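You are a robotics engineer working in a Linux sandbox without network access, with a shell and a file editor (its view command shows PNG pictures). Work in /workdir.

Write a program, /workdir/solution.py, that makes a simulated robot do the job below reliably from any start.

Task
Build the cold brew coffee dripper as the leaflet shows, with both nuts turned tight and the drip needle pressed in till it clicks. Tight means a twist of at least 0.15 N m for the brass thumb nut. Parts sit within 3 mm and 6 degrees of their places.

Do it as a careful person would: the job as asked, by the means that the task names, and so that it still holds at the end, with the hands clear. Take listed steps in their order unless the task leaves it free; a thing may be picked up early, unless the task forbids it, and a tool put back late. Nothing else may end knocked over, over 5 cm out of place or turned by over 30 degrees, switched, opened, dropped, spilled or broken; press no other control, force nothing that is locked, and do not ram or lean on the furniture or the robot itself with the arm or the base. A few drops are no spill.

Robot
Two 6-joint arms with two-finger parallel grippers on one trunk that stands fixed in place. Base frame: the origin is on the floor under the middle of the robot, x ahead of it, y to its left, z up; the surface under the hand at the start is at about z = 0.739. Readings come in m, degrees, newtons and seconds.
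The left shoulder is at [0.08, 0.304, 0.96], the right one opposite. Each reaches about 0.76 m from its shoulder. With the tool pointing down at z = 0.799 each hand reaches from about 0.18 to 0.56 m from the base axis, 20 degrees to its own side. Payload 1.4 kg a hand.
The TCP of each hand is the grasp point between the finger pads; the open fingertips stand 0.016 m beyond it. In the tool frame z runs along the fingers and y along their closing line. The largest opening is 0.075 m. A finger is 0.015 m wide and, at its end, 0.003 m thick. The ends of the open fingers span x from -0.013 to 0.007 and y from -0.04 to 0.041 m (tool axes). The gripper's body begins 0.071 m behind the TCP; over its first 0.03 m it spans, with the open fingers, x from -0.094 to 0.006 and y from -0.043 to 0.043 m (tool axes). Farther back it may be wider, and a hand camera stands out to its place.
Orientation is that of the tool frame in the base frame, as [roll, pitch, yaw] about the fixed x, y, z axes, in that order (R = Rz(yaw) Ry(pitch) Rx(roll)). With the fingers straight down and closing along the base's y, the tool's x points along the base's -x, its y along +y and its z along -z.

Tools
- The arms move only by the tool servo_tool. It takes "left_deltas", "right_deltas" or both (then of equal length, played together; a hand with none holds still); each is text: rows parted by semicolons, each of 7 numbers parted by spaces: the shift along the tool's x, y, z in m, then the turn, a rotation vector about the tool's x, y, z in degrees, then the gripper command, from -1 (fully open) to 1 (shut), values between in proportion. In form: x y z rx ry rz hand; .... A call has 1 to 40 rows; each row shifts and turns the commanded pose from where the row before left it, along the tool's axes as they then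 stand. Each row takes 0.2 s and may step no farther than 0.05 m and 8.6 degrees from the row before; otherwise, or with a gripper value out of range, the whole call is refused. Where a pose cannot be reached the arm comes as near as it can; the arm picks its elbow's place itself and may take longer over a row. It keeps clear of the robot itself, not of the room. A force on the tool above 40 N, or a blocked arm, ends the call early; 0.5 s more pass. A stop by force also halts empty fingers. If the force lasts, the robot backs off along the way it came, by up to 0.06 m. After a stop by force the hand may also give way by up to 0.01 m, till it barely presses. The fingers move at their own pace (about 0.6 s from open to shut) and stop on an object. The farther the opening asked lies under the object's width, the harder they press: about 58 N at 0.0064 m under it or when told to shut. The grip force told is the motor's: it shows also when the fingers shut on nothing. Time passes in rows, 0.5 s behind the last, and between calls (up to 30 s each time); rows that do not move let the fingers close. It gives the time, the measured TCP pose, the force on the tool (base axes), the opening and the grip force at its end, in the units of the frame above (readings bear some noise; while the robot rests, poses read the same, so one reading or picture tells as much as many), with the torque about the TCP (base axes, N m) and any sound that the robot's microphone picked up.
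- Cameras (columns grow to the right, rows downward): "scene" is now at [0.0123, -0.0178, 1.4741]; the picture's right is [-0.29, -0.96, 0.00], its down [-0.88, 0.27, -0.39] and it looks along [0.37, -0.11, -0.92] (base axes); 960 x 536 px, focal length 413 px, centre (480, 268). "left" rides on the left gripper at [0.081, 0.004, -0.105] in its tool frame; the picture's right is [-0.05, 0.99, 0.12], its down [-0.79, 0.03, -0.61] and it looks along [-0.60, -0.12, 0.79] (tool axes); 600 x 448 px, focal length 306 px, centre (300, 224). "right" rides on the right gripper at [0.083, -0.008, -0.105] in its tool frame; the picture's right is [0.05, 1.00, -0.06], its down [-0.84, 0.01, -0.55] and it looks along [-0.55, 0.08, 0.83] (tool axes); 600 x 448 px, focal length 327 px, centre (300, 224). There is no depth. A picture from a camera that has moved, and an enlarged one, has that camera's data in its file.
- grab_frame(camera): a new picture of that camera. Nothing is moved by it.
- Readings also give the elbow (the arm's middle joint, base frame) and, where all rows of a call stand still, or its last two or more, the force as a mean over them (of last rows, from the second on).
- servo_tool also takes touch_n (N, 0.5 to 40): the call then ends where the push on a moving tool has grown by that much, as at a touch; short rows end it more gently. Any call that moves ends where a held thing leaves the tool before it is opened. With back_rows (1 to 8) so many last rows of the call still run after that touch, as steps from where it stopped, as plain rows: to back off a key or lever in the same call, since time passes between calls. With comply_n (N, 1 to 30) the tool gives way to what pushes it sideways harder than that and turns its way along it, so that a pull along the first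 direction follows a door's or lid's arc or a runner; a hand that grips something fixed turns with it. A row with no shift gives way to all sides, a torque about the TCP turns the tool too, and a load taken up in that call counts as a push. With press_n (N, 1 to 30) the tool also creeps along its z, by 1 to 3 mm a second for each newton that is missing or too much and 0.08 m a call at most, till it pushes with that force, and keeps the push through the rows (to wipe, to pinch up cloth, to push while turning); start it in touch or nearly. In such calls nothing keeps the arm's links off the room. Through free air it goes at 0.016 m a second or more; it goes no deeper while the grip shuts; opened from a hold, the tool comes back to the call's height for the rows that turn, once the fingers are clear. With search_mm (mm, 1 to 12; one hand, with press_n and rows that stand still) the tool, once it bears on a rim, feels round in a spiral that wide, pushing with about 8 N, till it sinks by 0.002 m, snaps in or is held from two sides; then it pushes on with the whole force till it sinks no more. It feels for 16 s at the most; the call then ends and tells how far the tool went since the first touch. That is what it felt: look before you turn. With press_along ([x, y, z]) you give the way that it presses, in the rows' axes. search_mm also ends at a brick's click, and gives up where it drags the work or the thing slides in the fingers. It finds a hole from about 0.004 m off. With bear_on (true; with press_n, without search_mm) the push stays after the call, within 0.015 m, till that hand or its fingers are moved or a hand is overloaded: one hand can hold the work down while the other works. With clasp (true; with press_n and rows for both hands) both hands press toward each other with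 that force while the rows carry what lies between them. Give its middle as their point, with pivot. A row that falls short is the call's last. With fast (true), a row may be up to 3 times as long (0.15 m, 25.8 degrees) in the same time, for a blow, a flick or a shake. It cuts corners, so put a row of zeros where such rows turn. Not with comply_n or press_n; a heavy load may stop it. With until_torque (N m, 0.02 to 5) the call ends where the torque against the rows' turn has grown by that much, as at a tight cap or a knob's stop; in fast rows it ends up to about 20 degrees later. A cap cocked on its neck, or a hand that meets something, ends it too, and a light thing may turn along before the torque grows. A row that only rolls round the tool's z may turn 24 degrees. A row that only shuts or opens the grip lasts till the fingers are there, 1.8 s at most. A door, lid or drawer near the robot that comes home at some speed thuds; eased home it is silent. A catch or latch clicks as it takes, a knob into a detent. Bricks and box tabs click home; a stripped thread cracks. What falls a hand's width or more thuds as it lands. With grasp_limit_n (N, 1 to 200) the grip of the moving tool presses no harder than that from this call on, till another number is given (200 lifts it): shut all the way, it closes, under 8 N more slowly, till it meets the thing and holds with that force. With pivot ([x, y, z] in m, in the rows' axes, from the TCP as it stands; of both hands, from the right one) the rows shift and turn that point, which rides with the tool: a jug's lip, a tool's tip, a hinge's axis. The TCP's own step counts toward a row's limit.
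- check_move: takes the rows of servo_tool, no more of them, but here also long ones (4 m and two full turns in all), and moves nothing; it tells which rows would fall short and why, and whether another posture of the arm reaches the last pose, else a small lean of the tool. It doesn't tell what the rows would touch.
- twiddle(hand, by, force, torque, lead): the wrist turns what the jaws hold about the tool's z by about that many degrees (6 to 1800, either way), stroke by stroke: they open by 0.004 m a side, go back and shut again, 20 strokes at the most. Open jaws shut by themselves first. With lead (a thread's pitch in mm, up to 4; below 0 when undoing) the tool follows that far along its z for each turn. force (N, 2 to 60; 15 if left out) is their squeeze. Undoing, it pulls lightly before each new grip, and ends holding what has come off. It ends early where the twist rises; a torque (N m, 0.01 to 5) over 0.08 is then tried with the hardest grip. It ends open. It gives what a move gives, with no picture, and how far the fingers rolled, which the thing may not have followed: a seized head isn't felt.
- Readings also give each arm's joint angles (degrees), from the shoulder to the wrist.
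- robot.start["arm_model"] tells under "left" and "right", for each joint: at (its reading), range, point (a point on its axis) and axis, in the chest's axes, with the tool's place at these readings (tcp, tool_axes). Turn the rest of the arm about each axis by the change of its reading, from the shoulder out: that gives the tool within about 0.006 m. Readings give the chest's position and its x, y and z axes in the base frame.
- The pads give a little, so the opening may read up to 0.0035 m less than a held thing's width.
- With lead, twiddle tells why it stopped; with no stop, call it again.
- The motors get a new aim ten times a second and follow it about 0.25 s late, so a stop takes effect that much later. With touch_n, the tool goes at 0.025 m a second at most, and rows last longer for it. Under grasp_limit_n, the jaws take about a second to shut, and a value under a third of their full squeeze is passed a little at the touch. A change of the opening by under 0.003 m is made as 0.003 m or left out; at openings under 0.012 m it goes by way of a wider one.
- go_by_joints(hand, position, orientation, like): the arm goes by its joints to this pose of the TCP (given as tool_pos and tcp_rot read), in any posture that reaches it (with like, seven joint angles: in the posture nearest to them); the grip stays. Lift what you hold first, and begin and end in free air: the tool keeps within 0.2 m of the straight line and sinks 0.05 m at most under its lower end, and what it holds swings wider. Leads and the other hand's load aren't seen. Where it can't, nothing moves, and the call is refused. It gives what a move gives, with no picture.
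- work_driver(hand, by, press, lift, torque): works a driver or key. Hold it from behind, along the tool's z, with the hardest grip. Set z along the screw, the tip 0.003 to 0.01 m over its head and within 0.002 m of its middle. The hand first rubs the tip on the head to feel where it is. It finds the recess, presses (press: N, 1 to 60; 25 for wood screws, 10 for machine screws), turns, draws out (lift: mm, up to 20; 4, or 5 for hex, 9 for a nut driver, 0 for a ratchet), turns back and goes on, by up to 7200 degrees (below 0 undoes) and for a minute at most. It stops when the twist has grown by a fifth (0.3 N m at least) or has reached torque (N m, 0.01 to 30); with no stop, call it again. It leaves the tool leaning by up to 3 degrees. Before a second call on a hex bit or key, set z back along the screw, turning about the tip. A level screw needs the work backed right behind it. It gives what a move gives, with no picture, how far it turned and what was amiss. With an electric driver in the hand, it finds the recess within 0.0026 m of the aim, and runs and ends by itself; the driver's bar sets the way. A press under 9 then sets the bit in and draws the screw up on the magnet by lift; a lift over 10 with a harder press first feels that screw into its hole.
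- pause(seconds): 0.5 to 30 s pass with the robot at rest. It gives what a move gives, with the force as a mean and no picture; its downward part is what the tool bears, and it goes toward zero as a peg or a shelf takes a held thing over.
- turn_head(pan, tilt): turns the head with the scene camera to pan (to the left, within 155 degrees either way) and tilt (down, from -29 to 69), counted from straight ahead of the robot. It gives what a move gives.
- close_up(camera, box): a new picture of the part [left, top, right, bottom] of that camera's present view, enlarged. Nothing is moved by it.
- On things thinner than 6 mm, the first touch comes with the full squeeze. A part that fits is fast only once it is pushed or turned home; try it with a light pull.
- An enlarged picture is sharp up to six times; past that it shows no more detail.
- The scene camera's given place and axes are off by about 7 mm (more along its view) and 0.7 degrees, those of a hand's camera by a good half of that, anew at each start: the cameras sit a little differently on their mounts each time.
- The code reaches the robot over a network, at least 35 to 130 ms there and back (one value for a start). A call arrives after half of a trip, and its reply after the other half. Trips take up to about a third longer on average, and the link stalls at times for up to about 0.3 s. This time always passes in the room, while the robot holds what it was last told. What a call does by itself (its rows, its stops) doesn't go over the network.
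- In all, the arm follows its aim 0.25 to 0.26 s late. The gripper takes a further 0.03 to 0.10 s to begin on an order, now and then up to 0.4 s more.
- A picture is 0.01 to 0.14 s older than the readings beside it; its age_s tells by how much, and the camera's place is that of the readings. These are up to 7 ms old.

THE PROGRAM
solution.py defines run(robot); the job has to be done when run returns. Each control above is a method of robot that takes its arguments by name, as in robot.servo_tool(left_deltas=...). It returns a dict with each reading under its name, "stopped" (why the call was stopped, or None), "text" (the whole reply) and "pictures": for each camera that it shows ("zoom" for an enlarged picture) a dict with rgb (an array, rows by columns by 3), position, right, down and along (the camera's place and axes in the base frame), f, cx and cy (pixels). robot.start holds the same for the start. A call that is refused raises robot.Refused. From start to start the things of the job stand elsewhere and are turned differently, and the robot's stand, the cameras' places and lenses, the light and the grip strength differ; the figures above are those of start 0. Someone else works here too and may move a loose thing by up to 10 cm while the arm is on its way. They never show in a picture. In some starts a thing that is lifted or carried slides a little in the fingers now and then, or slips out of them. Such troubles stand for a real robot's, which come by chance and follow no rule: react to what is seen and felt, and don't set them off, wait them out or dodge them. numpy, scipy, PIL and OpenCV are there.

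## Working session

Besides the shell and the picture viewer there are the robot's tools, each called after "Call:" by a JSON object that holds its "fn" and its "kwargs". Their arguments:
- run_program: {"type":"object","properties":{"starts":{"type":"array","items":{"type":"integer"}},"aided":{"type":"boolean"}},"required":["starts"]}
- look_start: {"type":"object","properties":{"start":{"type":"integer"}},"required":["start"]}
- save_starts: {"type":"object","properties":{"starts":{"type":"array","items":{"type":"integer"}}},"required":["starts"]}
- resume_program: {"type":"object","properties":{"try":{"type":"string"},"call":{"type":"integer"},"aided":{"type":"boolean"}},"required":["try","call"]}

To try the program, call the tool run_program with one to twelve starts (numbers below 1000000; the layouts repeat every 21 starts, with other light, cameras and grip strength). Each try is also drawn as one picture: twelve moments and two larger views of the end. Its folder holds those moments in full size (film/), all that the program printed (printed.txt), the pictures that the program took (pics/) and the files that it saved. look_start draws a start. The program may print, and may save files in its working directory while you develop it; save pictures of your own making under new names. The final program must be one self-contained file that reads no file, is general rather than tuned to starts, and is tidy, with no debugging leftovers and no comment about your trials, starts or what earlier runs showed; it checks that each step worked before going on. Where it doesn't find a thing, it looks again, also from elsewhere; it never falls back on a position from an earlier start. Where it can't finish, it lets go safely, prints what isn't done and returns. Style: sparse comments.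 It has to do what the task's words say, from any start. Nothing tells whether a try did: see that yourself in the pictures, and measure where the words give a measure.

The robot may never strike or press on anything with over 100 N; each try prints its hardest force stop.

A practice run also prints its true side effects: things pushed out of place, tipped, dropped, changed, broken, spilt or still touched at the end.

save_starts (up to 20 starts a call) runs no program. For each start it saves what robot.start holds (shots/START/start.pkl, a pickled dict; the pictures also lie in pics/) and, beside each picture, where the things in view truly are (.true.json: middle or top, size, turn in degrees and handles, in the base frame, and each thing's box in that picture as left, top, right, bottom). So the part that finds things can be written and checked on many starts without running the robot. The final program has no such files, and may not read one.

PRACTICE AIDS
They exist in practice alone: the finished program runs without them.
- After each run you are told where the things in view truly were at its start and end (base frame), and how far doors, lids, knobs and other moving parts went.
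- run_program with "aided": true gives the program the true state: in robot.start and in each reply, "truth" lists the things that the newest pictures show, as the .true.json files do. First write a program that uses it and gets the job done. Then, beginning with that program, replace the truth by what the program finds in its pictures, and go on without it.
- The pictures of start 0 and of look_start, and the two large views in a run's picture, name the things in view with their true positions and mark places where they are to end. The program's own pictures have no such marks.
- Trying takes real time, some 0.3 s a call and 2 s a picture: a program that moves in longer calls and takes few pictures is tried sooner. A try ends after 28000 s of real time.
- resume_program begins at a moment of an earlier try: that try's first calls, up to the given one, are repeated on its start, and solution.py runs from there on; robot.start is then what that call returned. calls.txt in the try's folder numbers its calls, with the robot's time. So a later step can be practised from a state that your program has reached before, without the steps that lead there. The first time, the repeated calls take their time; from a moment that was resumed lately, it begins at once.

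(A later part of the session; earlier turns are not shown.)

```bash
cd /workdir && cat src/e_world.py
```

```text
from d_fit import *


# ---------------------------------------------------------------- what is believed about the robot and the things

def spread(aside, up, tilt, turn):
    """Standard deviations of a pose, from mm and degrees."""
    return np.array([aside * MM, aside * MM, up * MM, tilt * DEG, tilt * DEG, turn * DEG])


class Belief:
    """One Gaussian over everything that is known only roughly."""

    def __init__(self):
        self.x, self.P = np.zeros(0), np.zeros((0, 0))

    def add(self, sigma, mean=0.0):
        k = len(self.x) + np.arange(len(sigma))
        self.x, self.P = np.r_[self.x, np.zeros(len(k)) + mean], np.pad(self.P, (0, len(k)))
        self.loosen(k, sigma)
        return k

    def loosen(self, k, sigma):
        self.P[k, k] += np.square(sigma)

    def fade(self, k, sigma, keep=0.0):
        self.x[k] *= keep
        self.P[k] *= keep
        self.P[:, k] *= keep
        self.loosen(k, np.sqrt(1 - keep ** 2) * sigma)

    def factor(self, k):
        """L such that x + L z, with z of unit variance, has the right spread in the entries k."""
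        k = k[np.diag(self.P)[k] > 1e-14]
        sigma = np.sqrt(np.diag(self.P)[k])
        gain, axes = np.linalg.eigh(self.P[np.ix_(k, k)] / np.outer(sigma, sigma))
        live = gain > 1e-8
        return self.P[:, k] / sigma @ axes[:, live] / np.sqrt(gain[live])

    def update(self, L, z, covariance):
        self.x = self.x + L @ z
        P = self.P - L @ (np.eye(len(z)) - covariance) @ L.T
        self.P = (P + P.T) / 2

    def slopes(self, function, L):
        return (np.array([function(self.x + 0.01 * way) for way in L.T]) - function(self.x)) * 100

    def impose(self, misses, entries):
        """Takes in that misses(x), which depends on these entries, is zero with unit variance."""
        L = self.factor(entries)
        slopes = self.slopes(misses, L)
        covariance = np.linalg.inv(np.eye(len(slopes)) + slopes @ slopes.T)
        self.update(L, -covariance @ slopes @ misses(self.x), covariance)

    def tie(self, k, function, entries):
        """Has the so far independent entries k change as function(x), which depends on these other entries, does."""
        L = self.factor(entries)
        self.P -= L @ L.T
        L[k] = self.slopes(function, L).T
        self.P += L @ L.T


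class Limb:
    """An arm's readings and how its true pose differs from them."""

    PLAY = np.array([0.1, 0.1, 0.1, 0.14, 0.12, 0.15]) * DEG
    BACKLASH = np.array([0.11, 0.05, 0.05, 0.05, 0.07, 0.06]) * DEG

    def __init__(self, belief, name, start):
        self.belief, self.name = belief, name
        self.footing = belief.add(np.array([40, 6, 8, 0.3, 0.6, 1]) * spread(1, 1, 1, 1), (0, 0, 0, 0, -1.2 * DEG, 0))
        self.offsets = belief.add(np.array([1, 0.8, 1, 4.2, 3, 3]) * DEG)
        self.sag = belief.add(np.array([0, 0.6, 1.3, 2.5, 2, 0]) * DEG, np.array([0, 1.2, -0.6, 7, 13, 0]) * DEG)
        self.play = belief.add(self.PLAY)
        self.entries = np.r_[self.footing, self.offsets, self.sag, self.play]
        self.q, self.slack = None, np.zeros(6)
        self.take_readings(start)
        belief.impose(lambda x: self.error_ahead(x).ravel() / (2 * MM), self.entries)
        self.mount = inv(self.read) @ Picture(start['pictures'][name]).told

    def take_readings(self, reply):
        roll, pitch, yaw = np.radians(reply[self.name + '_tcp_rot'])
        self.read = frame(reply[self.name + '_tool_pos'], rz(yaw) @ ry(pitch) @ rx(roll))
        self.gap, self.squeeze = (float(reply[self.name + key]) for key in ('_finger_gap', '_grip_force'))
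        self.force, self.torque = (np.array(reply[self.name + key], float) for key in ('_contact_force', '_ft_torque'))
        q = inverse(self.name, self.read)
        if self.q is not None:
            moved = np.abs(q - self.q).sum()
            self.belief.fade(self.play, self.PLAY, np.exp(-moved / 2 - min(0.2, 30 * moved)))
            self.slack = np.clip(self.slack - (q - self.q), -self.BACKLASH, self.BACKLASH)
        self.q, self.levers = q, self.levers_at(q)

    def levers_at(self, q):
        """For these readings, the lever of the hand's weight on each joint and how the joints make up for the footing."""
        T, points, axes = chain(self.name, q + self.belief.x[self.offsets])
        weight = (T @ (-0.044, 0, -0.11, 1))[..., None, :3]
        J = np.concatenate([np.cross(axes, shoulder(self.name) - points), axes], -1)
        return np.cross(weight - points, axes)[..., 2], np.linalg.solve(J @ np.swapaxes(J, -1, -2) + 1e-4 * np.eye(6), J)

    def error(self, levers, x=None):
        x = self.belief.x if x is None else x
        footing = levers[1] @ x[self.footing]
        footing /= np.maximum(1, np.linalg.norm(footing, axis=-1, keepdims=True) / 0.2)
        return x[self.offsets] + x[self.play] + x[self.sag] * levers[0] + footing + self.slack

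    def error_ahead(self, x):
        """How far the TCP is misread straight ahead of the shoulder, where the readings are calibrated."""
        T = frame([(ahead, shoulder(self.name)[1], z) for ahead in (0.3, 0.4) for z in (0.78, 0.96)], TOOL_DOWN)
        q = self.posture(T)
        return (self.tool(q + self.error(self.levers_at(q), x)) - T)[:, :3, 3]

    def angles(self, x=None):
        return self.q + self.error(self.levers, x)

    def pose(self, x=None):
        return self.tool(self.angles(x))

    def tool(self, q):
        return forward(self.name, q)

    def posture(self, T):
        return inverse(self.name, T)

    def angles_to_read(self, q, rounds=5):
        read = q - self.belief.x[self.offsets]
        for _ in range(rounds):
            read = q - self.error(self.levers_at(np.maximum(read, JOINT_LOW + 3 * DEG)))
        return read

    def leeway(self, q):
        return np.minimum(leeway(self.angles_to_read(q, 1)), leeway(q, 2 * DEG))

    def way(self, a, b):
        return norm((a - b) * (0.4, 0.35, 0.3, 0.15, 0.15, 0.1))

    def subdivide(self, path, step, turn):
        """Postures along a joint path, at most this far apart at the tool."""
        postures = [path[:1]]
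        for a, b in zip(path, path[1:]):
            T = forward(self.name, np.linspace(a, b, 9))
            strides = np.max([gap_between(A, B) for A, B in zip(T, T[1:])], 0) / (step, turn)
            postures.append(np.linspace(a, b, 2 + int(8 * strides.max()))[1:])
        return np.vstack(postures)

    def balls(self, q=None, gap=None, load=np.zeros((0, 4))):
        T, points, axes = chain(self.name, self.angles() if q is None else q)
        gap = self.gap if gap is None else gap
        carried = np.vstack([hand_balls(round(gap / MM)), self.camera_balls, load])
        return np.concatenate([moved_balls(T, carried), link_balls(points, axes)], -2)

    @cached_property
    def camera_balls(self):
        return camera_balls(self.mount)

    def blockers(self, own_camera):
        T = self.pose()
        shapes = [(FINGERS[side], T @ frame((0, side * self.gap / 2, 0))) for side in FINGERS] + [(CARRIAGE, T)]
        if not own_camera:
            shapes.append((Shape(Balls(self.balls()[len(hand_balls(0)) - 5:] + (0, 0, 0, 0.004))), np.eye(4)))
        return shapes


class Thing:
    """Lies on the table, rests on another thing or is held by an arm, unless it is lost."""

    def __init__(self, world, kind):
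        self.world, self.kind, self.shape = world, kind, SHAPES[kind]
        self.own = world.belief.add(np.zeros(6))
        self.parent = self.local = self.last = None
        self.pivot, self.astray = np.eye(4), False

    def lose(self):
        self.last = self.last if self.lost else self.pose()
        self.parent, self.local, self.astray = None, None, True

    @property
    def lost(self):
        return self.local is None or (isinstance(self.parent, Thing) and self.parent.lost)

    def put(self, parent, local, sigma, pivot=np.eye(4)):
        """On another thing, local is given at nominal size. The spread applies about the pivot."""
        self.parent, self.local, self.pivot = parent, local, pivot
        self.world.belief.fade(self.own, sigma)

    def lay(self, T, sigma):
        """Has it lie by itself at this pose; the spread applies in level axes."""
        self.put(None, raised(T, -self.world.table), sigma, frame(self.shape.middle * (T[2, 2] < 0.5), T[:3, :3].T))

    def loosen(self, sigma):
        self.world.belief.loosen(self.own, sigma)

    def nominal(self, x=None):
        x = self.world.belief.x if x is None else x
        local = self.local
        if isinstance(self.parent, Thing):
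            local = frame(local[:3, 3] * x[SCALE], local[:3, :3])
        return (self.parent.pose(x) if self.parent else frame((0, 0, x[TABLE]))) @ local

    def pose(self, x=None):
        x = self.world.belief.x if x is None else x
        return self.nominal(x) @ self.pivot @ twist(x[self.own]) @ inv(self.pivot)

    def place(self, x=None):
        """Like pose, with the size in it."""
        return self.pose(x) @ scaled(self.world.size_of(self.kind, x))

    @property
    def entries(self):
        return np.r_[self.own, self.parent.entries if self.parent else TABLE]

    @property
    def position(self):
        return self.pose()[:3, 3]

    @property
    def middle(self):
        return apply(self.place(), self.shape.middle)

    @property
    def corners(self):
        return apply(self.place(), self.shape.corners)

    @property
    def held(self):
        return isinstance(self.parent, Limb)


SCALE, TABLE = 0, 1
KINDS = ['base', 'cup', 'beaker', 'funnel', 'long', 'long', 'shelf', 'shelf', 'amber', 'filter', 'dish', 'short',
         'short', 'nut', 'nut', 'flask', 'needle', 'lid', 'rack', 'rest', 'leaflet']
FITTINGS = ('rack', 'rest', 'leaflet')
TRUNK = Shape(Solid([(x, y, z) for x in (-200, 155) for y in (-400, 400) for z in (0, 905)]))
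JITTER = spread(0.15, 0.3, 0.01, 0.05)


class World:
    def __init__(self, start, limb=Limb):
        self.belief = Belief()
        self.belief.add([0.05], 1.0)
        self.belief.add([0.008], 0.741)
        self.mounts = {'scene': self.belief.add(spread(4.5, 10, 0.45, 0.45))}
        self.mounts.update({name: self.belief.add(spread(2.5, 5.6, 0.25, 0.25)) for name in SIDE})
        self.arms = {name: limb(self.belief, name, start) for name in SIDE}
        self.things = [Thing(self, kind) for kind in KINDS]
        self.rng = np.random.default_rng(0)
        self.table_edges, self.own_sizes = None, {'leaflet': 1.0, 'rest': 1.0}

    def inside_table(self, P):
        return -np.max(P[..., :2] @ self.table_edges[:, :2].T + self.table_edges[:, 2], -1)

    @property
    def scale(self):
        return self.belief.x[SCALE]

    @property
    def table(self):
        return self.belief.x[TABLE]

    def size_of(self, kind, x=None):
        return self.own_sizes.get(kind, (self.belief.x if x is None else x)[SCALE])

    def all(self, *kinds):
        return [t for t in self.things if t.kind in kinds]

    def one(self, kind):
        return self.all(kind)[0]

    def known(self, but=()):
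        return [t for t in self.things if not t.lost and t not in but]

    def loose(self):
        return [t for t in self.known() if t.parent is None]

    def camera(self, picture, x=None):
        x = self.belief.x if x is None else x
        T = picture.told @ twist(x[self.mounts[picture.camera]])
        arm = self.arms.get(picture.camera)
        return arm.pose(x) @ inv(arm.read) @ T if arm else T

    def bearing_on(self, picture):
        """The entries of the belief that bear on all that a picture shows."""
        arm = self.arms.get(picture.camera)
        return np.array([SCALE, TABLE, *self.mounts[picture.camera], *(arm.entries if arm else ())])

    def blockers(self, picture, but=(), x=None):
        """Whatever can hide something, each with the transform from the camera to it."""
        C, present = self.camera(picture, x), self.camera(picture)
        limbs = [pair for arm in self.arms.values() for pair in arm.blockers(arm.name == picture.camera)]
        return [(t.shape, np.linalg.inv(t.place(x)) @ C) for t in self.known(but)] + [(s, inv(T) @ present) for s, T in limbs]

    def fit(self, pictures, things):
        """Fits the things to the pictures; the belief stays as it is till the fit is accepted."""
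        entries = [t.entries for t in things] + [self.bearing_on(p) for p in pictures]
        L = self.belief.factor(np.unique(np.concatenate(entries)))
        mean, count = self.belief.x.copy(), L.shape[1]

        def model(z):
            x = mean + L @ z[:count]
            places = np.array([t.place(x) for t in things]) @ scaled(1 + 0.003 * z[count])
            jitters = z[count + 1:].reshape(-1, 6) * JITTER
            return np.array([inv(self.camera(p, x) @ twist(j)) @ places for p, j in zip(pictures, jitters)])

        views = [(p, self.blockers(p, things)) for p in pictures]
        fit = Fit(views, [t.shape for t in things], model, count + 1 + 6 * len(pictures))
        fit.factor = L
        fit.search(self.rng)
        fit.views = [(p, self.blockers(p, things, self.outcome(fit))) for p in pictures]
        fit.retrace()
        return fit.refine()

    def outcome(self, fit):
        return self.belief.x + fit.factor @ fit.x[:fit.factor.shape[1]]

    def accept(self, fit):
        count = fit.factor.shape[1]
        self.belief.update(fit.factor, fit.x[:count], np.linalg.inv(fit.information)[:count, :count])

    def fit_fingers(self, picture):
        """Finds how a hand's camera sits from the fingers in its picture."""
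        arm, mount = self.arms[picture.camera], self.mounts[picture.camera]
        L, mean = self.belief.factor(mount), self.belief.x.copy()

        def model(z):
            seat = inv(arm.read) @ picture.told @ twist((mean + L @ z[:6])[mount])
            return np.array([[inv(seat @ twist(z[6:] * spread(0.3, 0.3, 0.1, 0.1)))]])

        fits = [Fit([(picture, [])], [finger_outline(arm.name, arm.gap)], model, 12).search(self.rng).refine((3, 2, 1.5, 1))
                for _ in range(2)]
        fit = max(fits, key=Fit.support)
        fit.factor = L
        if fit.support()[0] > 0.6:
            self.accept(fit)
            arm.mount = inv(arm.read) @ picture.told @ twist(self.belief.x[mount])
            return True
        return False
```

```bash
cd /workdir && cat src/f_find.py; cat exp/mock.py exp/top.py
```

```text
from e_world import *


# ---------------------------------------------------------------- finding things

WORK_AREA = np.array([(0.16, -0.85), (0.86, 0.85)])
SYMMETRY = {'base': np.pi, 'shelf': np.pi, 'rack': np.pi, 'rest': np.pi, 'long': np.pi / 2, 'short': np.pi / 2,
            'leaflet': 2 * np.pi}
# Brightness, redness and blueness, as logarithms, and how far they stray.
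WALNUT = ((4.13, 0.36, -0.42), (0.33, 0.07, 0.14))
BRASS = ((4.5, 0.33, -0.88), (0.33, 0.1, 0.25))
PINE = ((4.75, 0.2, -0.31), (0.4, 0.07, 0.11))
HUES = {
    'base': ((4.23, 0.0, 0.01), (0.25, 0.06, 0.08)), 'dish': ((3.75, 0.03, -0.02), (0.45, 0.09, 0.1)),
    'cup': ((4.3, 0.28, -0.39), (0.6, 0.08, 0.14)), 'beaker': ((4.97, 0.03, -0.2), (0.22, 0.055, 0.08)),
    'funnel': ((4.95, 0.04, -0.06), (0.5, 0.06, 0.08)), 'filter': ((4.88, 0.04, -0.05), (0.28, 0.06, 0.08)),
    'amber': ((4.53, 0.44, -0.64), (0.26, 0.12, 0.33)), 'flask': ((4.75, -0.1, 0.01), (0.24, 0.1, 0.12)),
    'shelf': ((4.36, 0.31, -0.32), (0.22, 0.07, 0.11)), 'lid': ((4.38, 0.32, -0.29), (0.26, 0.07, 0.11)),
    'leaflet': ((5.2, 0.05, -0.08), (0.35, 0.06, 0.08)),
    'long': WALNUT, 'short': WALNUT, 'nut': BRASS, 'needle': BRASS, 'rack': PINE, 'rest': PINE,
}
TABLE_HUE, TABLE_STRAY = (5.07, 0.155, -0.27), (0.25, 0.03, 0.05)
# The share of the table's departure from its usual colour that is due to light and camera.
CAST = (0.7, 0.55, 0.35)
# Where parts are stored, and how many mm their foot is over the table there.
STORED = {'long': ('rack', 6), 'short': ('rack', 18.8), 'needle': ('rack', 4.7), 'shelf': ('rest', 16)}
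SEARCH_ORDER = ('base', 'leaflet', 'shelf', 'long', 'short', 'rack', 'rest', 'needle', 'lid', 'dish', 'cup', 'funnel',
                'amber', 'flask', 'filter', 'nut', 'beaker')
GLASS = ('beaker', 'amber', 'flask')
CLARITY = {'beaker': 0.75, 'amber': 0.72, 'flask': 0.75, 'funnel': 0.8, 'dish': 0.88}
LEAST_MARK = {'beaker': 0.85, 'flask': 0.88, 'amber': 0.9, 'rest': 0.7, 'rack': 0.85}


def grid_over(area, step):
    x, y = np.meshgrid(*[np.arange(a, b + step / 2, step) for a, b in np.transpose(area)])
    return np.c_[x.ravel(), y.ravel(), np.zeros(x.size)]


def around(p, reach):
    return np.array([p[:2] - reach, p[:2] + reach])


def evenly(rows, count):
    return rows[np.linspace(0, len(rows) - 1, min(count, len(rows))).astype(int)]


def turns(stance, period, step):
    return [frame(R=rz(a)) @ stance for a in np.linspace(0, period, int(np.ceil(period / step)), endpoint=False)]


def best_run(rows):
    """The sum, row, start and end of the stretch that adds up to most."""
    sums = rows.cumsum(1)
    gains = sums - np.minimum.accumulate(sums, 1)
    row, end = np.unravel_index(gains.argmax(), gains.shape)
    return gains[row, end], row, sums[row, :end + 1].argmin(), end


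def toppled(kind, size):
    """The ways in which a part can lie on its side."""
    shape, stances = SHAPES[kind], []
    hull = ConvexHull(shape.corners[:, ::2].round(5))
    for (nx, nz, offset), ends in zip(hull.equations, hull.points[hull.simplices, 1]):
        if nx > 0.9 and np.ptp(ends) > 10 * MM and abs(shape.skin[:, 2].mean() - ends.mean()) < np.ptp(ends) / 2 + 4 * MM:
            R = ry(np.arctan2(nx, -nz))
            stances.append(frame(-size * (R @ shape.middle * (1, 1, 0) + UP * offset), R))
    return stances if shape.height > shape.radius else []


class Finder:
    """Searches one picture for things on the table."""

    def __init__(self, world, picture):
        self.world, self.picture, self.maps, self.lenient = world, picture, {}, False
        if world.table_edges is None:
            self.find_table()
        ground = self.table_hues()
        self.bare = self.density(picture.hues - ground, (0, 0, 0), TABLE_STRAY)
        glare = np.clip((ground[..., :1] - 5.25) / 0.15, 0, 1) * np.float32((0, 1, 1))
        self.hues = picture.hues - np.float32(CAST) * (1 - glare) * (ground - np.float32(TABLE_HUE))

    def find_table(self):
        """Its sides and far edge are the straight lines across which the picture darkens most."""
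        back, found = inv(self.world.camera(self.picture)), []
        for yaw in np.arange(-14, 14.1, 0.5) * DEG:
            total, edges = 0.0, []
            for turn, stretch in ((np.pi / 2, (-0.7, -0.3)), (-np.pi / 2, (0.3, 0.7)), (0, (-0.5, 0.5))):
                out, far = heading(yaw + turn), np.arange(0.35 if turn else 0.65, 1.1, 0.004)
                P = far[:, None, None] * out + np.linspace(*stretch, 40)[:, None] * np.cross(UP, out) + UP * self.world.table
                light = self.lookup(self.picture.hues, apply(back, P))[..., 0]
                drop = np.clip(light[:-3] - light[3:], -0.6, 0.6).mean(1)
                total += drop.max()
                edges.append((*out[:2], -far[np.argmax(drop) + 1]))
            found.append((total, edges))
        self.world.table_edges = np.array(max(found)[1])

    def table_hues(self):
        """The table's own colour, which changes smoothly over the picture."""
        world, picture = self.world, self.picture
        hues = cv2.resize(picture.hues, (96, 48), interpolation=cv2.INTER_AREA)
        u, v = np.meshgrid(np.arange(96) + 0.5, np.arange(48) + 0.5)
        rays, C = picture.ray(np.c_[u.ravel() / 96, v.ravel() / 48] * picture.size), world.camera(picture)
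        P = rays * ((world.table - C[2, 3]) / np.minimum(rays @ C[2, :3], -1e-3))[:, None]
        spots = apply(C, P)
        free = (world.inside_table(spots) > 0.015) & (spots[:, 0] > 0.2) & unhidden(P, world.blockers(picture))
        free = free.reshape(48, 96) | (free.sum() < 30)
        middle = smooth = np.median(hues[free], 0)
        for wide in (2.0, 1.0, 0.6):
            weight = free * np.exp(-0.5 * np.sum(((hues - smooth) / TABLE_STRAY / wide) ** 2, 2))
            blurred = cv2.GaussianBlur(np.dstack([(hues - middle) * weight[..., None], weight]), (0, 0), 6)
            smooth = middle + blurred[..., :3] / (blurred[..., 3:] + 1e-4)
        return cv2.resize(smooth.astype(np.float32), picture.hues.shape[1::-1])

    def lookup(self, image, P):
        cell = (self.picture.project(P) / 2 + 0.5).astype(np.int32)
        return image[np.clip(cell[..., 1], 0, image.shape[0] - 1), np.clip(cell[..., 0], 0, image.shape[1] - 1)]

    @staticmethod
    def density(hues, hue, stray):
        off = cv2.transform(hues, np.c_[np.eye(3), -np.array(hue)] / np.array(stray)[:, None])
        return np.exp(cv2.transform(off * off, np.full((1, 3), -0.5)))

    def likeness(self, kind):
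        if kind not in self.maps:
            own = self.density(self.hues, *HUES[kind])
            self.maps[kind] = own / (own + 3 * self.bare + 0.03)
        return self.maps[kind]

    def uncovered(self, thing):
        """Where in the picture no other known thing and no arm lies."""
        world, picture = self.world, self.picture
        back, free = inv(world.camera(picture)), np.ones(picture.hues.shape[:2], np.uint8)
        for other in world.known([thing]):
            for piece in other.shape.pieces if other.kind != STORED.get(thing.kind, '-')[0] else ():
                corners = apply(back @ other.place(), piece.corners)
                if corners[:, 2].min() > 0.02:
                    hull = cv2.convexHull((picture.project(corners) / 2).round().astype(np.int32))
                    cv2.polylines(cv2.fillConvexPoly(free, hull, 0), [hull], True, 0, 2)
        for ball in moved_balls(back, np.vstack([arm.balls() for arm in world.arms.values()])):
            if ball[2] > 2.5 * ball[3]:
                cv2.circle(free, (picture.project(ball[:3]) / 2).astype(int).tolist(), int(0.6 * picture.f * ball[3] / ball[2]), 0, -1)
        return free.astype(bool)

    def candidates(self, thing, stances, area, step):
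        """Poses at which colours and edges roughly agree with the thing, the best first."""
        world, picture, shape = self.world, self.picture, thing.shape
        C = world.camera(picture)
        back, size = inv(C), scaled(world.size_of(thing.kind))
        likeness = (self.likeness(thing.kind) - 0.25 * (HUES[thing.kind] is not PINE)) * self.free
        spots = grid_over(area, step) + UP * world.table
        spots = spots[world.inside_table(spots) > 0.005]
        probes = evenly(shape.middle + 0.85 * (shape.skin - shape.middle), 24)
        seen = apply(back, spots).astype(np.float32)
        rows = []
        for s, stance in enumerate(stances):
            offsets = (apply(stance @ size, probes) @ back[:3, :3].T).astype(np.float32)
            k = np.flatnonzero(picture.shows(seen + back[:3, :3] @ stance[:3, 3]))
            k = k[self.lookup(likeness, seen[k, None] + offsets[2::4]).mean(1) > 0]
            tint = self.lookup(likeness, seen[k, None] + offsets).mean(1)
            rows.append(np.c_[k, np.full(len(k), s), tint][tint > 0.02])
        rows = np.vstack(rows)
        rows = rows[np.argsort(-rows[:, 2])[:12000]]
        k, s = rows[:, :2].astype(int).T
        cells = np.unique(np.c_[s, np.round(spots[k, :2] / 0.12)], axis=0, return_inverse=True)[1].ravel()
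        scores = 0.3 * rows[:, 2]
        for cell in np.unique(cells):
            members = np.flatnonzero(cells == cell)
            stance, at = stances[s[members[0]]] @ size, seen[k[members]]
            eye = apply(np.linalg.inv(shifted(stance, spots[k[members]].mean(0))), C[:3, 3])
            edges = evenly(shape.edges(eye), 170)
            edges = edges[~shape.hides(edges[:, :3], eye)]
            offsets = apply(stance, edges[:, :3]) @ back[:3, :3].T
            P = at.mean(0) + offsets
            along = picture.project(P + 1e-4 * edges[:, 3:] @ (back @ stance)[:3, :3].T) - picture.project(P)
            level = int(np.clip(np.round(np.log2(0.6 * step * picture.f / at[0, 2])), 0, 4))
            P = at[:, None] + offsets.astype(np.float32)
            strength = picture.strength(picture.project(P), along[:, ::-1] * (1, -1), level) - 0.2
            scores[members] += np.sum(strength * picture.shows(P) * self.lookup(self.free, P), 1) / max(len(edges), 1)
        middles = spots[k] + np.array([apply(T @ size, shape.middle) for T in stances])[s]
        while len(scores) and scores.max() > 0:
            best = np.argmax(scores)
            yield shifted(stances[s[best]], spots[k[best]])
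            scores[np.linalg.norm(middles - middles[best], axis=1) < max(2.5 * step, min(0.6 * shape.radius, 0.018))] = -1

    def upright(self, kind, stored=False):
        stance = frame(UP * STORED[kind][1] * MM * (1 if kind == 'shelf' else self.world.scale)) if stored else frame()
        return turns(stance, SYMMETRY[kind], 7 * MM / (SHAPES[kind].radius + 0.015)) if kind in SYMMETRY else [stance]

    def lying(self, thing):
        stances = toppled(thing.kind, self.world.scale) if thing.astray else []
        return [turns(T, 2 * np.pi, 7 * MM / (thing.shape.reach + 0.015)) for T in stances]

    def mark(self, thing):
        """Fits the thing. Its mark counts edges and colour where nothing else explains them."""
        fit = self.world.fit([self.picture], [thing])
        A = fit.model(fit.x)[0, 0]
        support = np.concatenate([[]] + [t.support[self.lookup(self.free, apply(A, t.edges[:, :3]))] for t in fit.traces])
        P = apply(A, thing.shape.middle + 0.9 * (evenly(thing.shape.skin, 150) - thing.shape.middle))
        shown = self.picture.shows(P) & self.lookup(self.free, P)
        tint = 0.6 if HUES[thing.kind] is PINE else self.lookup(self.likeness(thing.kind), P[shown]).sum() / (shown.sum() + 1)
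        fit.marks = support.sum() / (len(support) + 1e-9), shown.mean(), tint  # DEV
        fit.shown = shown.mean()
        return support.sum() / (len(support) + 6) + 0.5 * min(tint, 0.7) - 0.6 * max(0, 0.45 - fit.shown), fit

    def lay(self, thing, T, sigma):
        """Lays the thing so that it keeps its place in the picture, whatever is learnt about the camera later."""
        def place(x):
            moved = world.camera(self.picture, x) @ back
            eye, spot = apply(moved, [camera[:3, 3], middle])
            spot += (spot - eye) * (middle[2] + x[TABLE] - world.table - spot[2]) / (spot - eye)[2]
            return np.r_[spot[:2], yaw_of(moved)]

        thing.lay(T, sigma)
        world, camera, middle = self.world, self.world.camera(self.picture), thing.middle
        back = inv(camera)
        world.belief.tie(thing.own[[0, 1, 5]], place, world.bearing_on(self.picture))

    def rate(self, thing, T, sigma, handicap):
        self.lay(thing, T, sigma)
        mark, fit = self.mark(thing)
        return mark - handicap, fit, T, sigma

    def find(self, thing, *families, area=WORK_AREA, step=4 * MM):
        """Lays the thing where and in the stance in which the picture shows it best and gives its mark, or has it lost."""
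        thing.local, self.free = None, self.uncovered(thing)
        rated, least = [(0.0, None, None, None)], LEAST_MARK.get(thing.kind, 1.0) - 0.12 * self.lenient
        for stances in families:
            sigma = spread(0.6 * step / MM, 0.8 if thing.kind == 'shelf' else 0.2, 2 * (thing.kind == 'needle'), 4 * (len(stances) > 1))
            for k, T in zip(range(10 if self.lenient else 4), self.candidates(thing, stances, area, step)):
                rated.append(self.rate(thing, T, sigma, 0.03 * (T[2, 2] < 0.5)))
                if thing.kind == 'shelf' or T[2, 2] < 0.5:
                    rated.append(self.rate(thing, T, sigma + spread(2, 3, 6, 0), 0.04 + 0.06 * (T[2, 2] < 0.5)))
                if k and max(r[0] for r in rated) > least + 0.1:
                    break
            if max(r[0] for r in rated) > least + 0.1 * thing.astray:
                break
        mark, fit, T, sigma = max(rated, key=lambda r: r[0])
        note('find', thing.kind, *['%.2f (%.2f %.2f %.2f) %s%s' % (m, *f.marks, (P[:2, 3] * 1000).round(), ' lying' * bool(P[2, 2] < .5)) for m, f, P, _ in sorted(rated[1:], key=lambda r: -r[0])[:4]])  # DEV
        thing.marks = (mark, *fit.marks) if fit else (0, 0, 0, 0)  # DEV
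        if mark < least:
            thing.local = None
            return 0
        self.lay(thing, T, sigma)
        if thing.kind in FITTINGS:
            T = self.world.camera(self.picture) @ fit.model(fit.x)[0, 0]
            self.lay(thing, frame((*T[:2, 3], self.world.table), rz(yaw_of(T))), spread(2, 0, 0, 1))
        else:
            self.world.accept(fit)
        return mark

    def find_leaflet(self, leaflet):
        """Its foot is the straight line where paper begins, and it reaches as far aside as the paper over that line."""
        world, back, found = self.world, inv(self.world.camera(self.picture)), []
        aside, far = np.arange(-0.7, 0.7, 0.005)[:, None], np.arange(0.45, 1, 0.003)[:, None, None]
        for yaw in np.arange(-30, 30.1, 0.5) * DEG:
            P = far * heading(yaw) + aside * heading(yaw + np.pi / 2) + UP * world.table
            paper = self.lookup(self.likeness('leaflet'), apply(back, P))
            onset = (paper[3:-1] + paper[4:] - paper[:-4] - paper[1:-3]) / 2 * (world.inside_table(P[2:-2]) > 0.04)
            gain, row, _, _ = best_run(onset - 0.2)
            found.append((gain, yaw, P[row + 2]))
        gain, yaw, foot = max(found)
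        sheet = foot + np.linspace(0.01, 0.16, 30)[:, None, None] * (rz(yaw) @ ry(30 * DEG) @ UP)
        paper = np.percentile(self.lookup(self.likeness('leaflet'), apply(back, sheet)), [70], axis=0)
        _, _, a, b = best_run(paper - 0.45)
        if gain > 20:
            world.own_sizes['leaflet'] = np.clip(norm(foot[b] - foot[a]) / 0.44, 0.85, 1.15)
            self.lay(leaflet, frame((foot[a] + foot[b]) / 2, rz(yaw)), np.zeros(6))

    def find_base(self, base):
        """The base also tells the size of all parts. If it was moved, it keeps its ends."""
        first = np.eye(4) if base.last is None else frame(R=rz(yaw_of(base.last) - np.pi / 2))
        if self.find(base, [first @ T for T in self.upright('base')], step=8 * MM):
            self.world.accept(self.world.fit([self.picture], [base]))

    def stored(self, *kinds):
        """Where loose things of these kinds stand off the table."""
        spots = [t.position for t in self.world.loose() if t.kind in kinds and t.pose()[2, 2] > 0.5]
        return np.array([p * (1, 1, 0) for p in spots if p[2] > self.world.table + 3 * MM])

    def find_rack(self, rack):
        spots = self.stored('long', 'short')
        if len(spots) > 1:
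            way = np.linalg.svd(spots - spots.mean(0))[2][0]
            stances = [frame(R=rz(np.arctan2(way[1], way[0]) + a * DEG)) for a in (-1, 1)]
            self.find(rack, stances, area=around(spots.mean(0), 0.05))
        elif rack.last is not None:
            self.find(rack, self.upright('rack'), area=around(rack.last[:3, 3], 0.12), step=6 * MM)

    def find_rest(self, rest):
        def mark_at(size):
            self.world.own_sizes['rest'] = size
            return self.find(rest, self.upright('rest'), area=around(spots.mean(0), 0.09))

        spots = self.stored('shelf')
        if len(spots):
            mark_at(max((0.95, 1.0, 1.05), key=mark_at))

    def find_needle(self, needle):
        rack = self.world.one('rack')
        if rack.lost or not self.find(needle, self.upright('needle', True), area=around(rack.position, 0.12), step=2 * MM):
            self.find(needle, *self.lying(needle), step=3 * MM)

    def find_shelf(self, shelf):
        if self.lenient:
            askew = [frame(UP * 0.011, rx(a * DEG)) for a in (-18, 0, 18)]
            self.find(shelf, [T for stance in askew for T in turns(stance, np.pi, 5 * DEG)], step=6 * MM)
        else:
            self.find_part(shelf)

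    def find_part(self, thing):
        families = [self.upright(thing.kind, stored) for stored in dict.fromkeys([thing.kind in STORED, False])]
        self.find(thing, *families, *self.lying(thing))

    def find_lost(self, lenient=False, kinds=SEARCH_ORDER):
        self.lenient = lenient
        for thing in sorted(self.world.all(*kinds), key=lambda t: SEARCH_ORDER.index(t.kind)):
            if thing.local is None:
                getattr(self, 'find_' + thing.kind, self.find_part)(thing)

    def review(self):
        """Looks for what is lost and for what no longer shows where it was."""
        gone = []
        for thing in [t for t in self.world.loose() if t.kind != 'leaflet']:
            self.free = self.uncovered(thing)
            mark, fit = self.mark(thing)
            note('review', thing.kind, mark, fit.shown)  # DEV
            gone += [thing] * bool(fit.shown > 0.5 and mark < LEAST_MARK.get(thing.kind, 1.0) - 0.2)
        for thing in gone:
            thing.lose()
        self.find_lost()
        for thing in gone:
            if thing.lost:
                thing.lay(thing.last, spread(2, 0, 0, 1))
"""Kinematic stand-in for the robot, with perfect sight: tests planning and routing."""
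import sys; sys.path[:0]=['/workdir/exp','/workdir/tools','/workdir/src']
from mkw import *
from k_build import *
import dev,time,traceback
from scipy.spatial.transform import Rotation
class Fake:
    def __init__(s,w):
        s.w=w;s.T={h:a.read.copy() for h,a in w.arms.items()};s.g={h:.075 for h in SIDE};s.t=0;s.n=0;s.job=None;s.low=9
    def true(s,h):
        a=s.w.arms[h];q=inverse(h,s.T[h]);return a.tool(q+a.error(a.levers_at(q)))
    def reply(s):
        r=dict(stopped=None,text='',heard='click' if max(abs(a.trim[1]) for a in s.w.arms.values())>.002 else '')
        for h in SIDE: r.update({h+'_tool_pos':s.T[h][:3,3].copy(),h+'_tcp_rot':Rotation.from_matrix(s.T[h][:3,:3]).as_euler('xyz',degrees=True),h+'_finger_gap':s.g[h],h+'_grip_force':9,h+'_contact_force':[0,0,0],h+'_ft_torque':[0,0,0],h+'_joint angles':0})
        return r
    def servo_tool(s,**kw):
        s.n+=1;s.t+=.6
        if kw.get('grasp_limit_n')==12: return dict(s.reply(),stopped='torque')
        for h in SIDE:
            for row in kw[h+'_deltas'].split(';') if h+'_deltas' in kw else ():
                v=np.array(row.split(),float);assert norm(v[:3])<=.05 and norm(v[3:6])<=8.6*(3 if kw.get('fast') else 1) and abs(v[6])<=1
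                s.T[h]=s.T[h]@frame(v[:3],rot(v[3:6]*DEG));s.g[h]=(1-v[6])*.0375;s.t+=.2
                if v[6]==1:
                    t=s.w.arms[h].load or min(s.w.known(),key=lambda t:9*(t.kind not in GRIPS)-.004*(t.kind=='nut')+t.shape.distance(apply(np.linalg.inv(t.place())@s.true(h),[(0,y,.014) for y in (-.004,0,.004)])).min())
                    s.g[h]=GRIPS[t.kind][0]*MM*s.w.scale-.001
                    if t.kind in HOLLOW and norm(apply(inv(t.pose())@s.true(h),PADS)[:2])>.017: s.g[h]=.003
        return s.reply()
    def go_by_joints(s,**kw): return s.reply()
    class Refused(Exception): pass
    def pause(s,**kw): return s.reply()
class Mock(Builder):
    def __init__(s,lay):
        w=s.world=true_world(lay);s.robot=Fake(w);s.arms=list(w.arms.values());s.heard='';s.setbacks=0
        for a in s.arms: a.__class__=Arm;a.levers=a.levers_at(a.q);a.squeeze=0;a.connect(s.call)
        s.base,s.built=w.one('base'),[];s.tower=Tower(s.base)
        setup(s)
    def pictures(s,*a): return []
    close_up=pictures
    def sight(s,*a,**k): return True
    def search(s):
        s.park(*s.arms)
        for t in s.world.things:
            if t.lost and t.last is not None: t.lay(t.last,np.zeros(6))
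        if s.setbacks>2: raise KeyError('too many setbacks')
import os
def setup(j):
    w=j.world;dx=float(os.environ.get('DX',0))*MM;rng=np.random.default_rng(int(os.environ.get('SEED',0))+int(j.base.position[0]*1e5))
    for a in j.arms: w.belief.x[a.footing]=(dx,0,0,0,-1.2*DEG,0)
    for kind in os.environ.get('TOPPLE','').split():
        t=w.one(kind);S=toppled(kind,w.scale)
        for _ in range(300):
            T=frame((rng.uniform(.25,.62),rng.uniform(-.5,.5),w.table),rz(rng.uniform(0,7)))@S[rng.integers(len(S))]
            P=apply(T,t.shape.skin*w.scale)
            if Room(w,j.arms[0],[t],True).gaps(with_radii(P,0.)).min()>.006 and w.inside_table(P).min()>0: break
        t.lay(T,np.zeros(6))
Arm.twisting=property(lambda s:.3)
def one(lay):
    dev.OUT=open(f'/tmp/mock_{lay}.txt','w');dev.checkpoint=lambda j:None;t0=time.time();j=Mock(lay);e=''
    try:
        for _ in STEPS: j.do_step()
        j.stand_back()
    except KeyError as x: e=str(x)
    except Setback as x: e=str(x)
    except Exception: e=traceback.format_exc()[-700:]
    txt=open(f'/tmp/mock_{lay}.txt').read().splitlines()
    return '%d built %d sim %.0f calls %d cpu %.0f %s'%(lay,len(j.built),j.robot.t,j.robot.n,time.time()-t0,e)+''.join('\n      '+l for l in dict.fromkeys(txt) if l.startswith(' plan') and 'home' not in l or 'SETBACK' in l or l.startswith(' plan') and float(l.split()[2])>9)
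if __name__=='__main__':
    from multiprocessing import Pool
    with Pool(2) as P:
        for r in P.imap(one,[int(a) for a in sys.argv[1:]] or range(21)): print(r,flush=True)
"""Toppled parts in the mock: top.py kind count"""
from mock import *
import copy as cp
def skip_to(j,n):
    w=j.world
    while len(j.built)<n:
        t=[t for t in w.all(j.step.kind) if t not in j.built][0];S=j.step
        t.put(j.base,frame(np.array([S.x,0,S.z-6*(S.kind=='nut')])*MM),np.zeros(6));j.built.append(t)
def topple(j,t,rng):
    w=j.world;S=toppled(t.kind,w.scale);a,b=t.position,j.base.position
    for _ in range(600):
        p=a+rng.uniform()*(b-a)+rng.normal(0,.05,3)
        T=frame((*p[:2],w.table),rz(rng.uniform(0,7)))@S[rng.integers(len(S))];P=apply(T,t.shape.skin*w.scale)
        if Room(w,j.arms[0],[t],True).gaps(with_radii(P,0.)).min()>.001 and w.inside_table(P).min()>0 and min(norm((p-shoulder(h))[:2]) for h in SIDE)<.7: break
    t.lay(T,np.zeros(6))
def case(a):
    kind,seed=a;rng=np.random.default_rng(seed);lay=seed%21;dev.OUT=open(f'/tmp/top_{kind}_{seed}.txt','w');dev.checkpoint=lambda j:None;t0=time.time();j=Mock(lay);e='ok'
    skip_to(j,rng.choice([k for k,s in enumerate(STEPS) if s.kind==kind]));t=[t for t in j.world.all(kind) if t not in j.built];topple(j,t[0],rng)
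    for o in t[1:]: o.lose();o.last=None
    p=(t[0].middle[:2]*1000).round();d=round(np.arctan2(*t[0].pose()[1::-1,2])/DEG)
    try: j.do_step()
    except (KeyError,Setback) as x: e='FAIL'
    except Exception: e=traceback.format_exc()[-700:]
    txt=open(dev.OUT.name).read().splitlines()
    return e,'%s %d %s %d cpu %.0f '%(kind,seed,p,d,time.time()-t0)+'|'.join(' '.join(l.split()[1:3]+l.split('lean')[-1].split()[:2]*('lean' in l)) if 'plan' in l else l[17:60] for l in txt if l.startswith(' plan') or 'SETBACK' in l)[:170]
if __name__=='__main__':
    from multiprocessing import Pool
    with Pool(2) as P:
      for kind in sys.argv[2:]:
        R=P.map(case,[(kind,s) for s in range(int(sys.argv[1]))],1);print(kind,sum(e=='ok' for e,_ in R),'/',len(R))
        for e,r in [r for r in R if r[0]=='ok'][:2]+[r for r in R if r[0]!='ok'][:5]: print('  ',e,r,flush=True)
```

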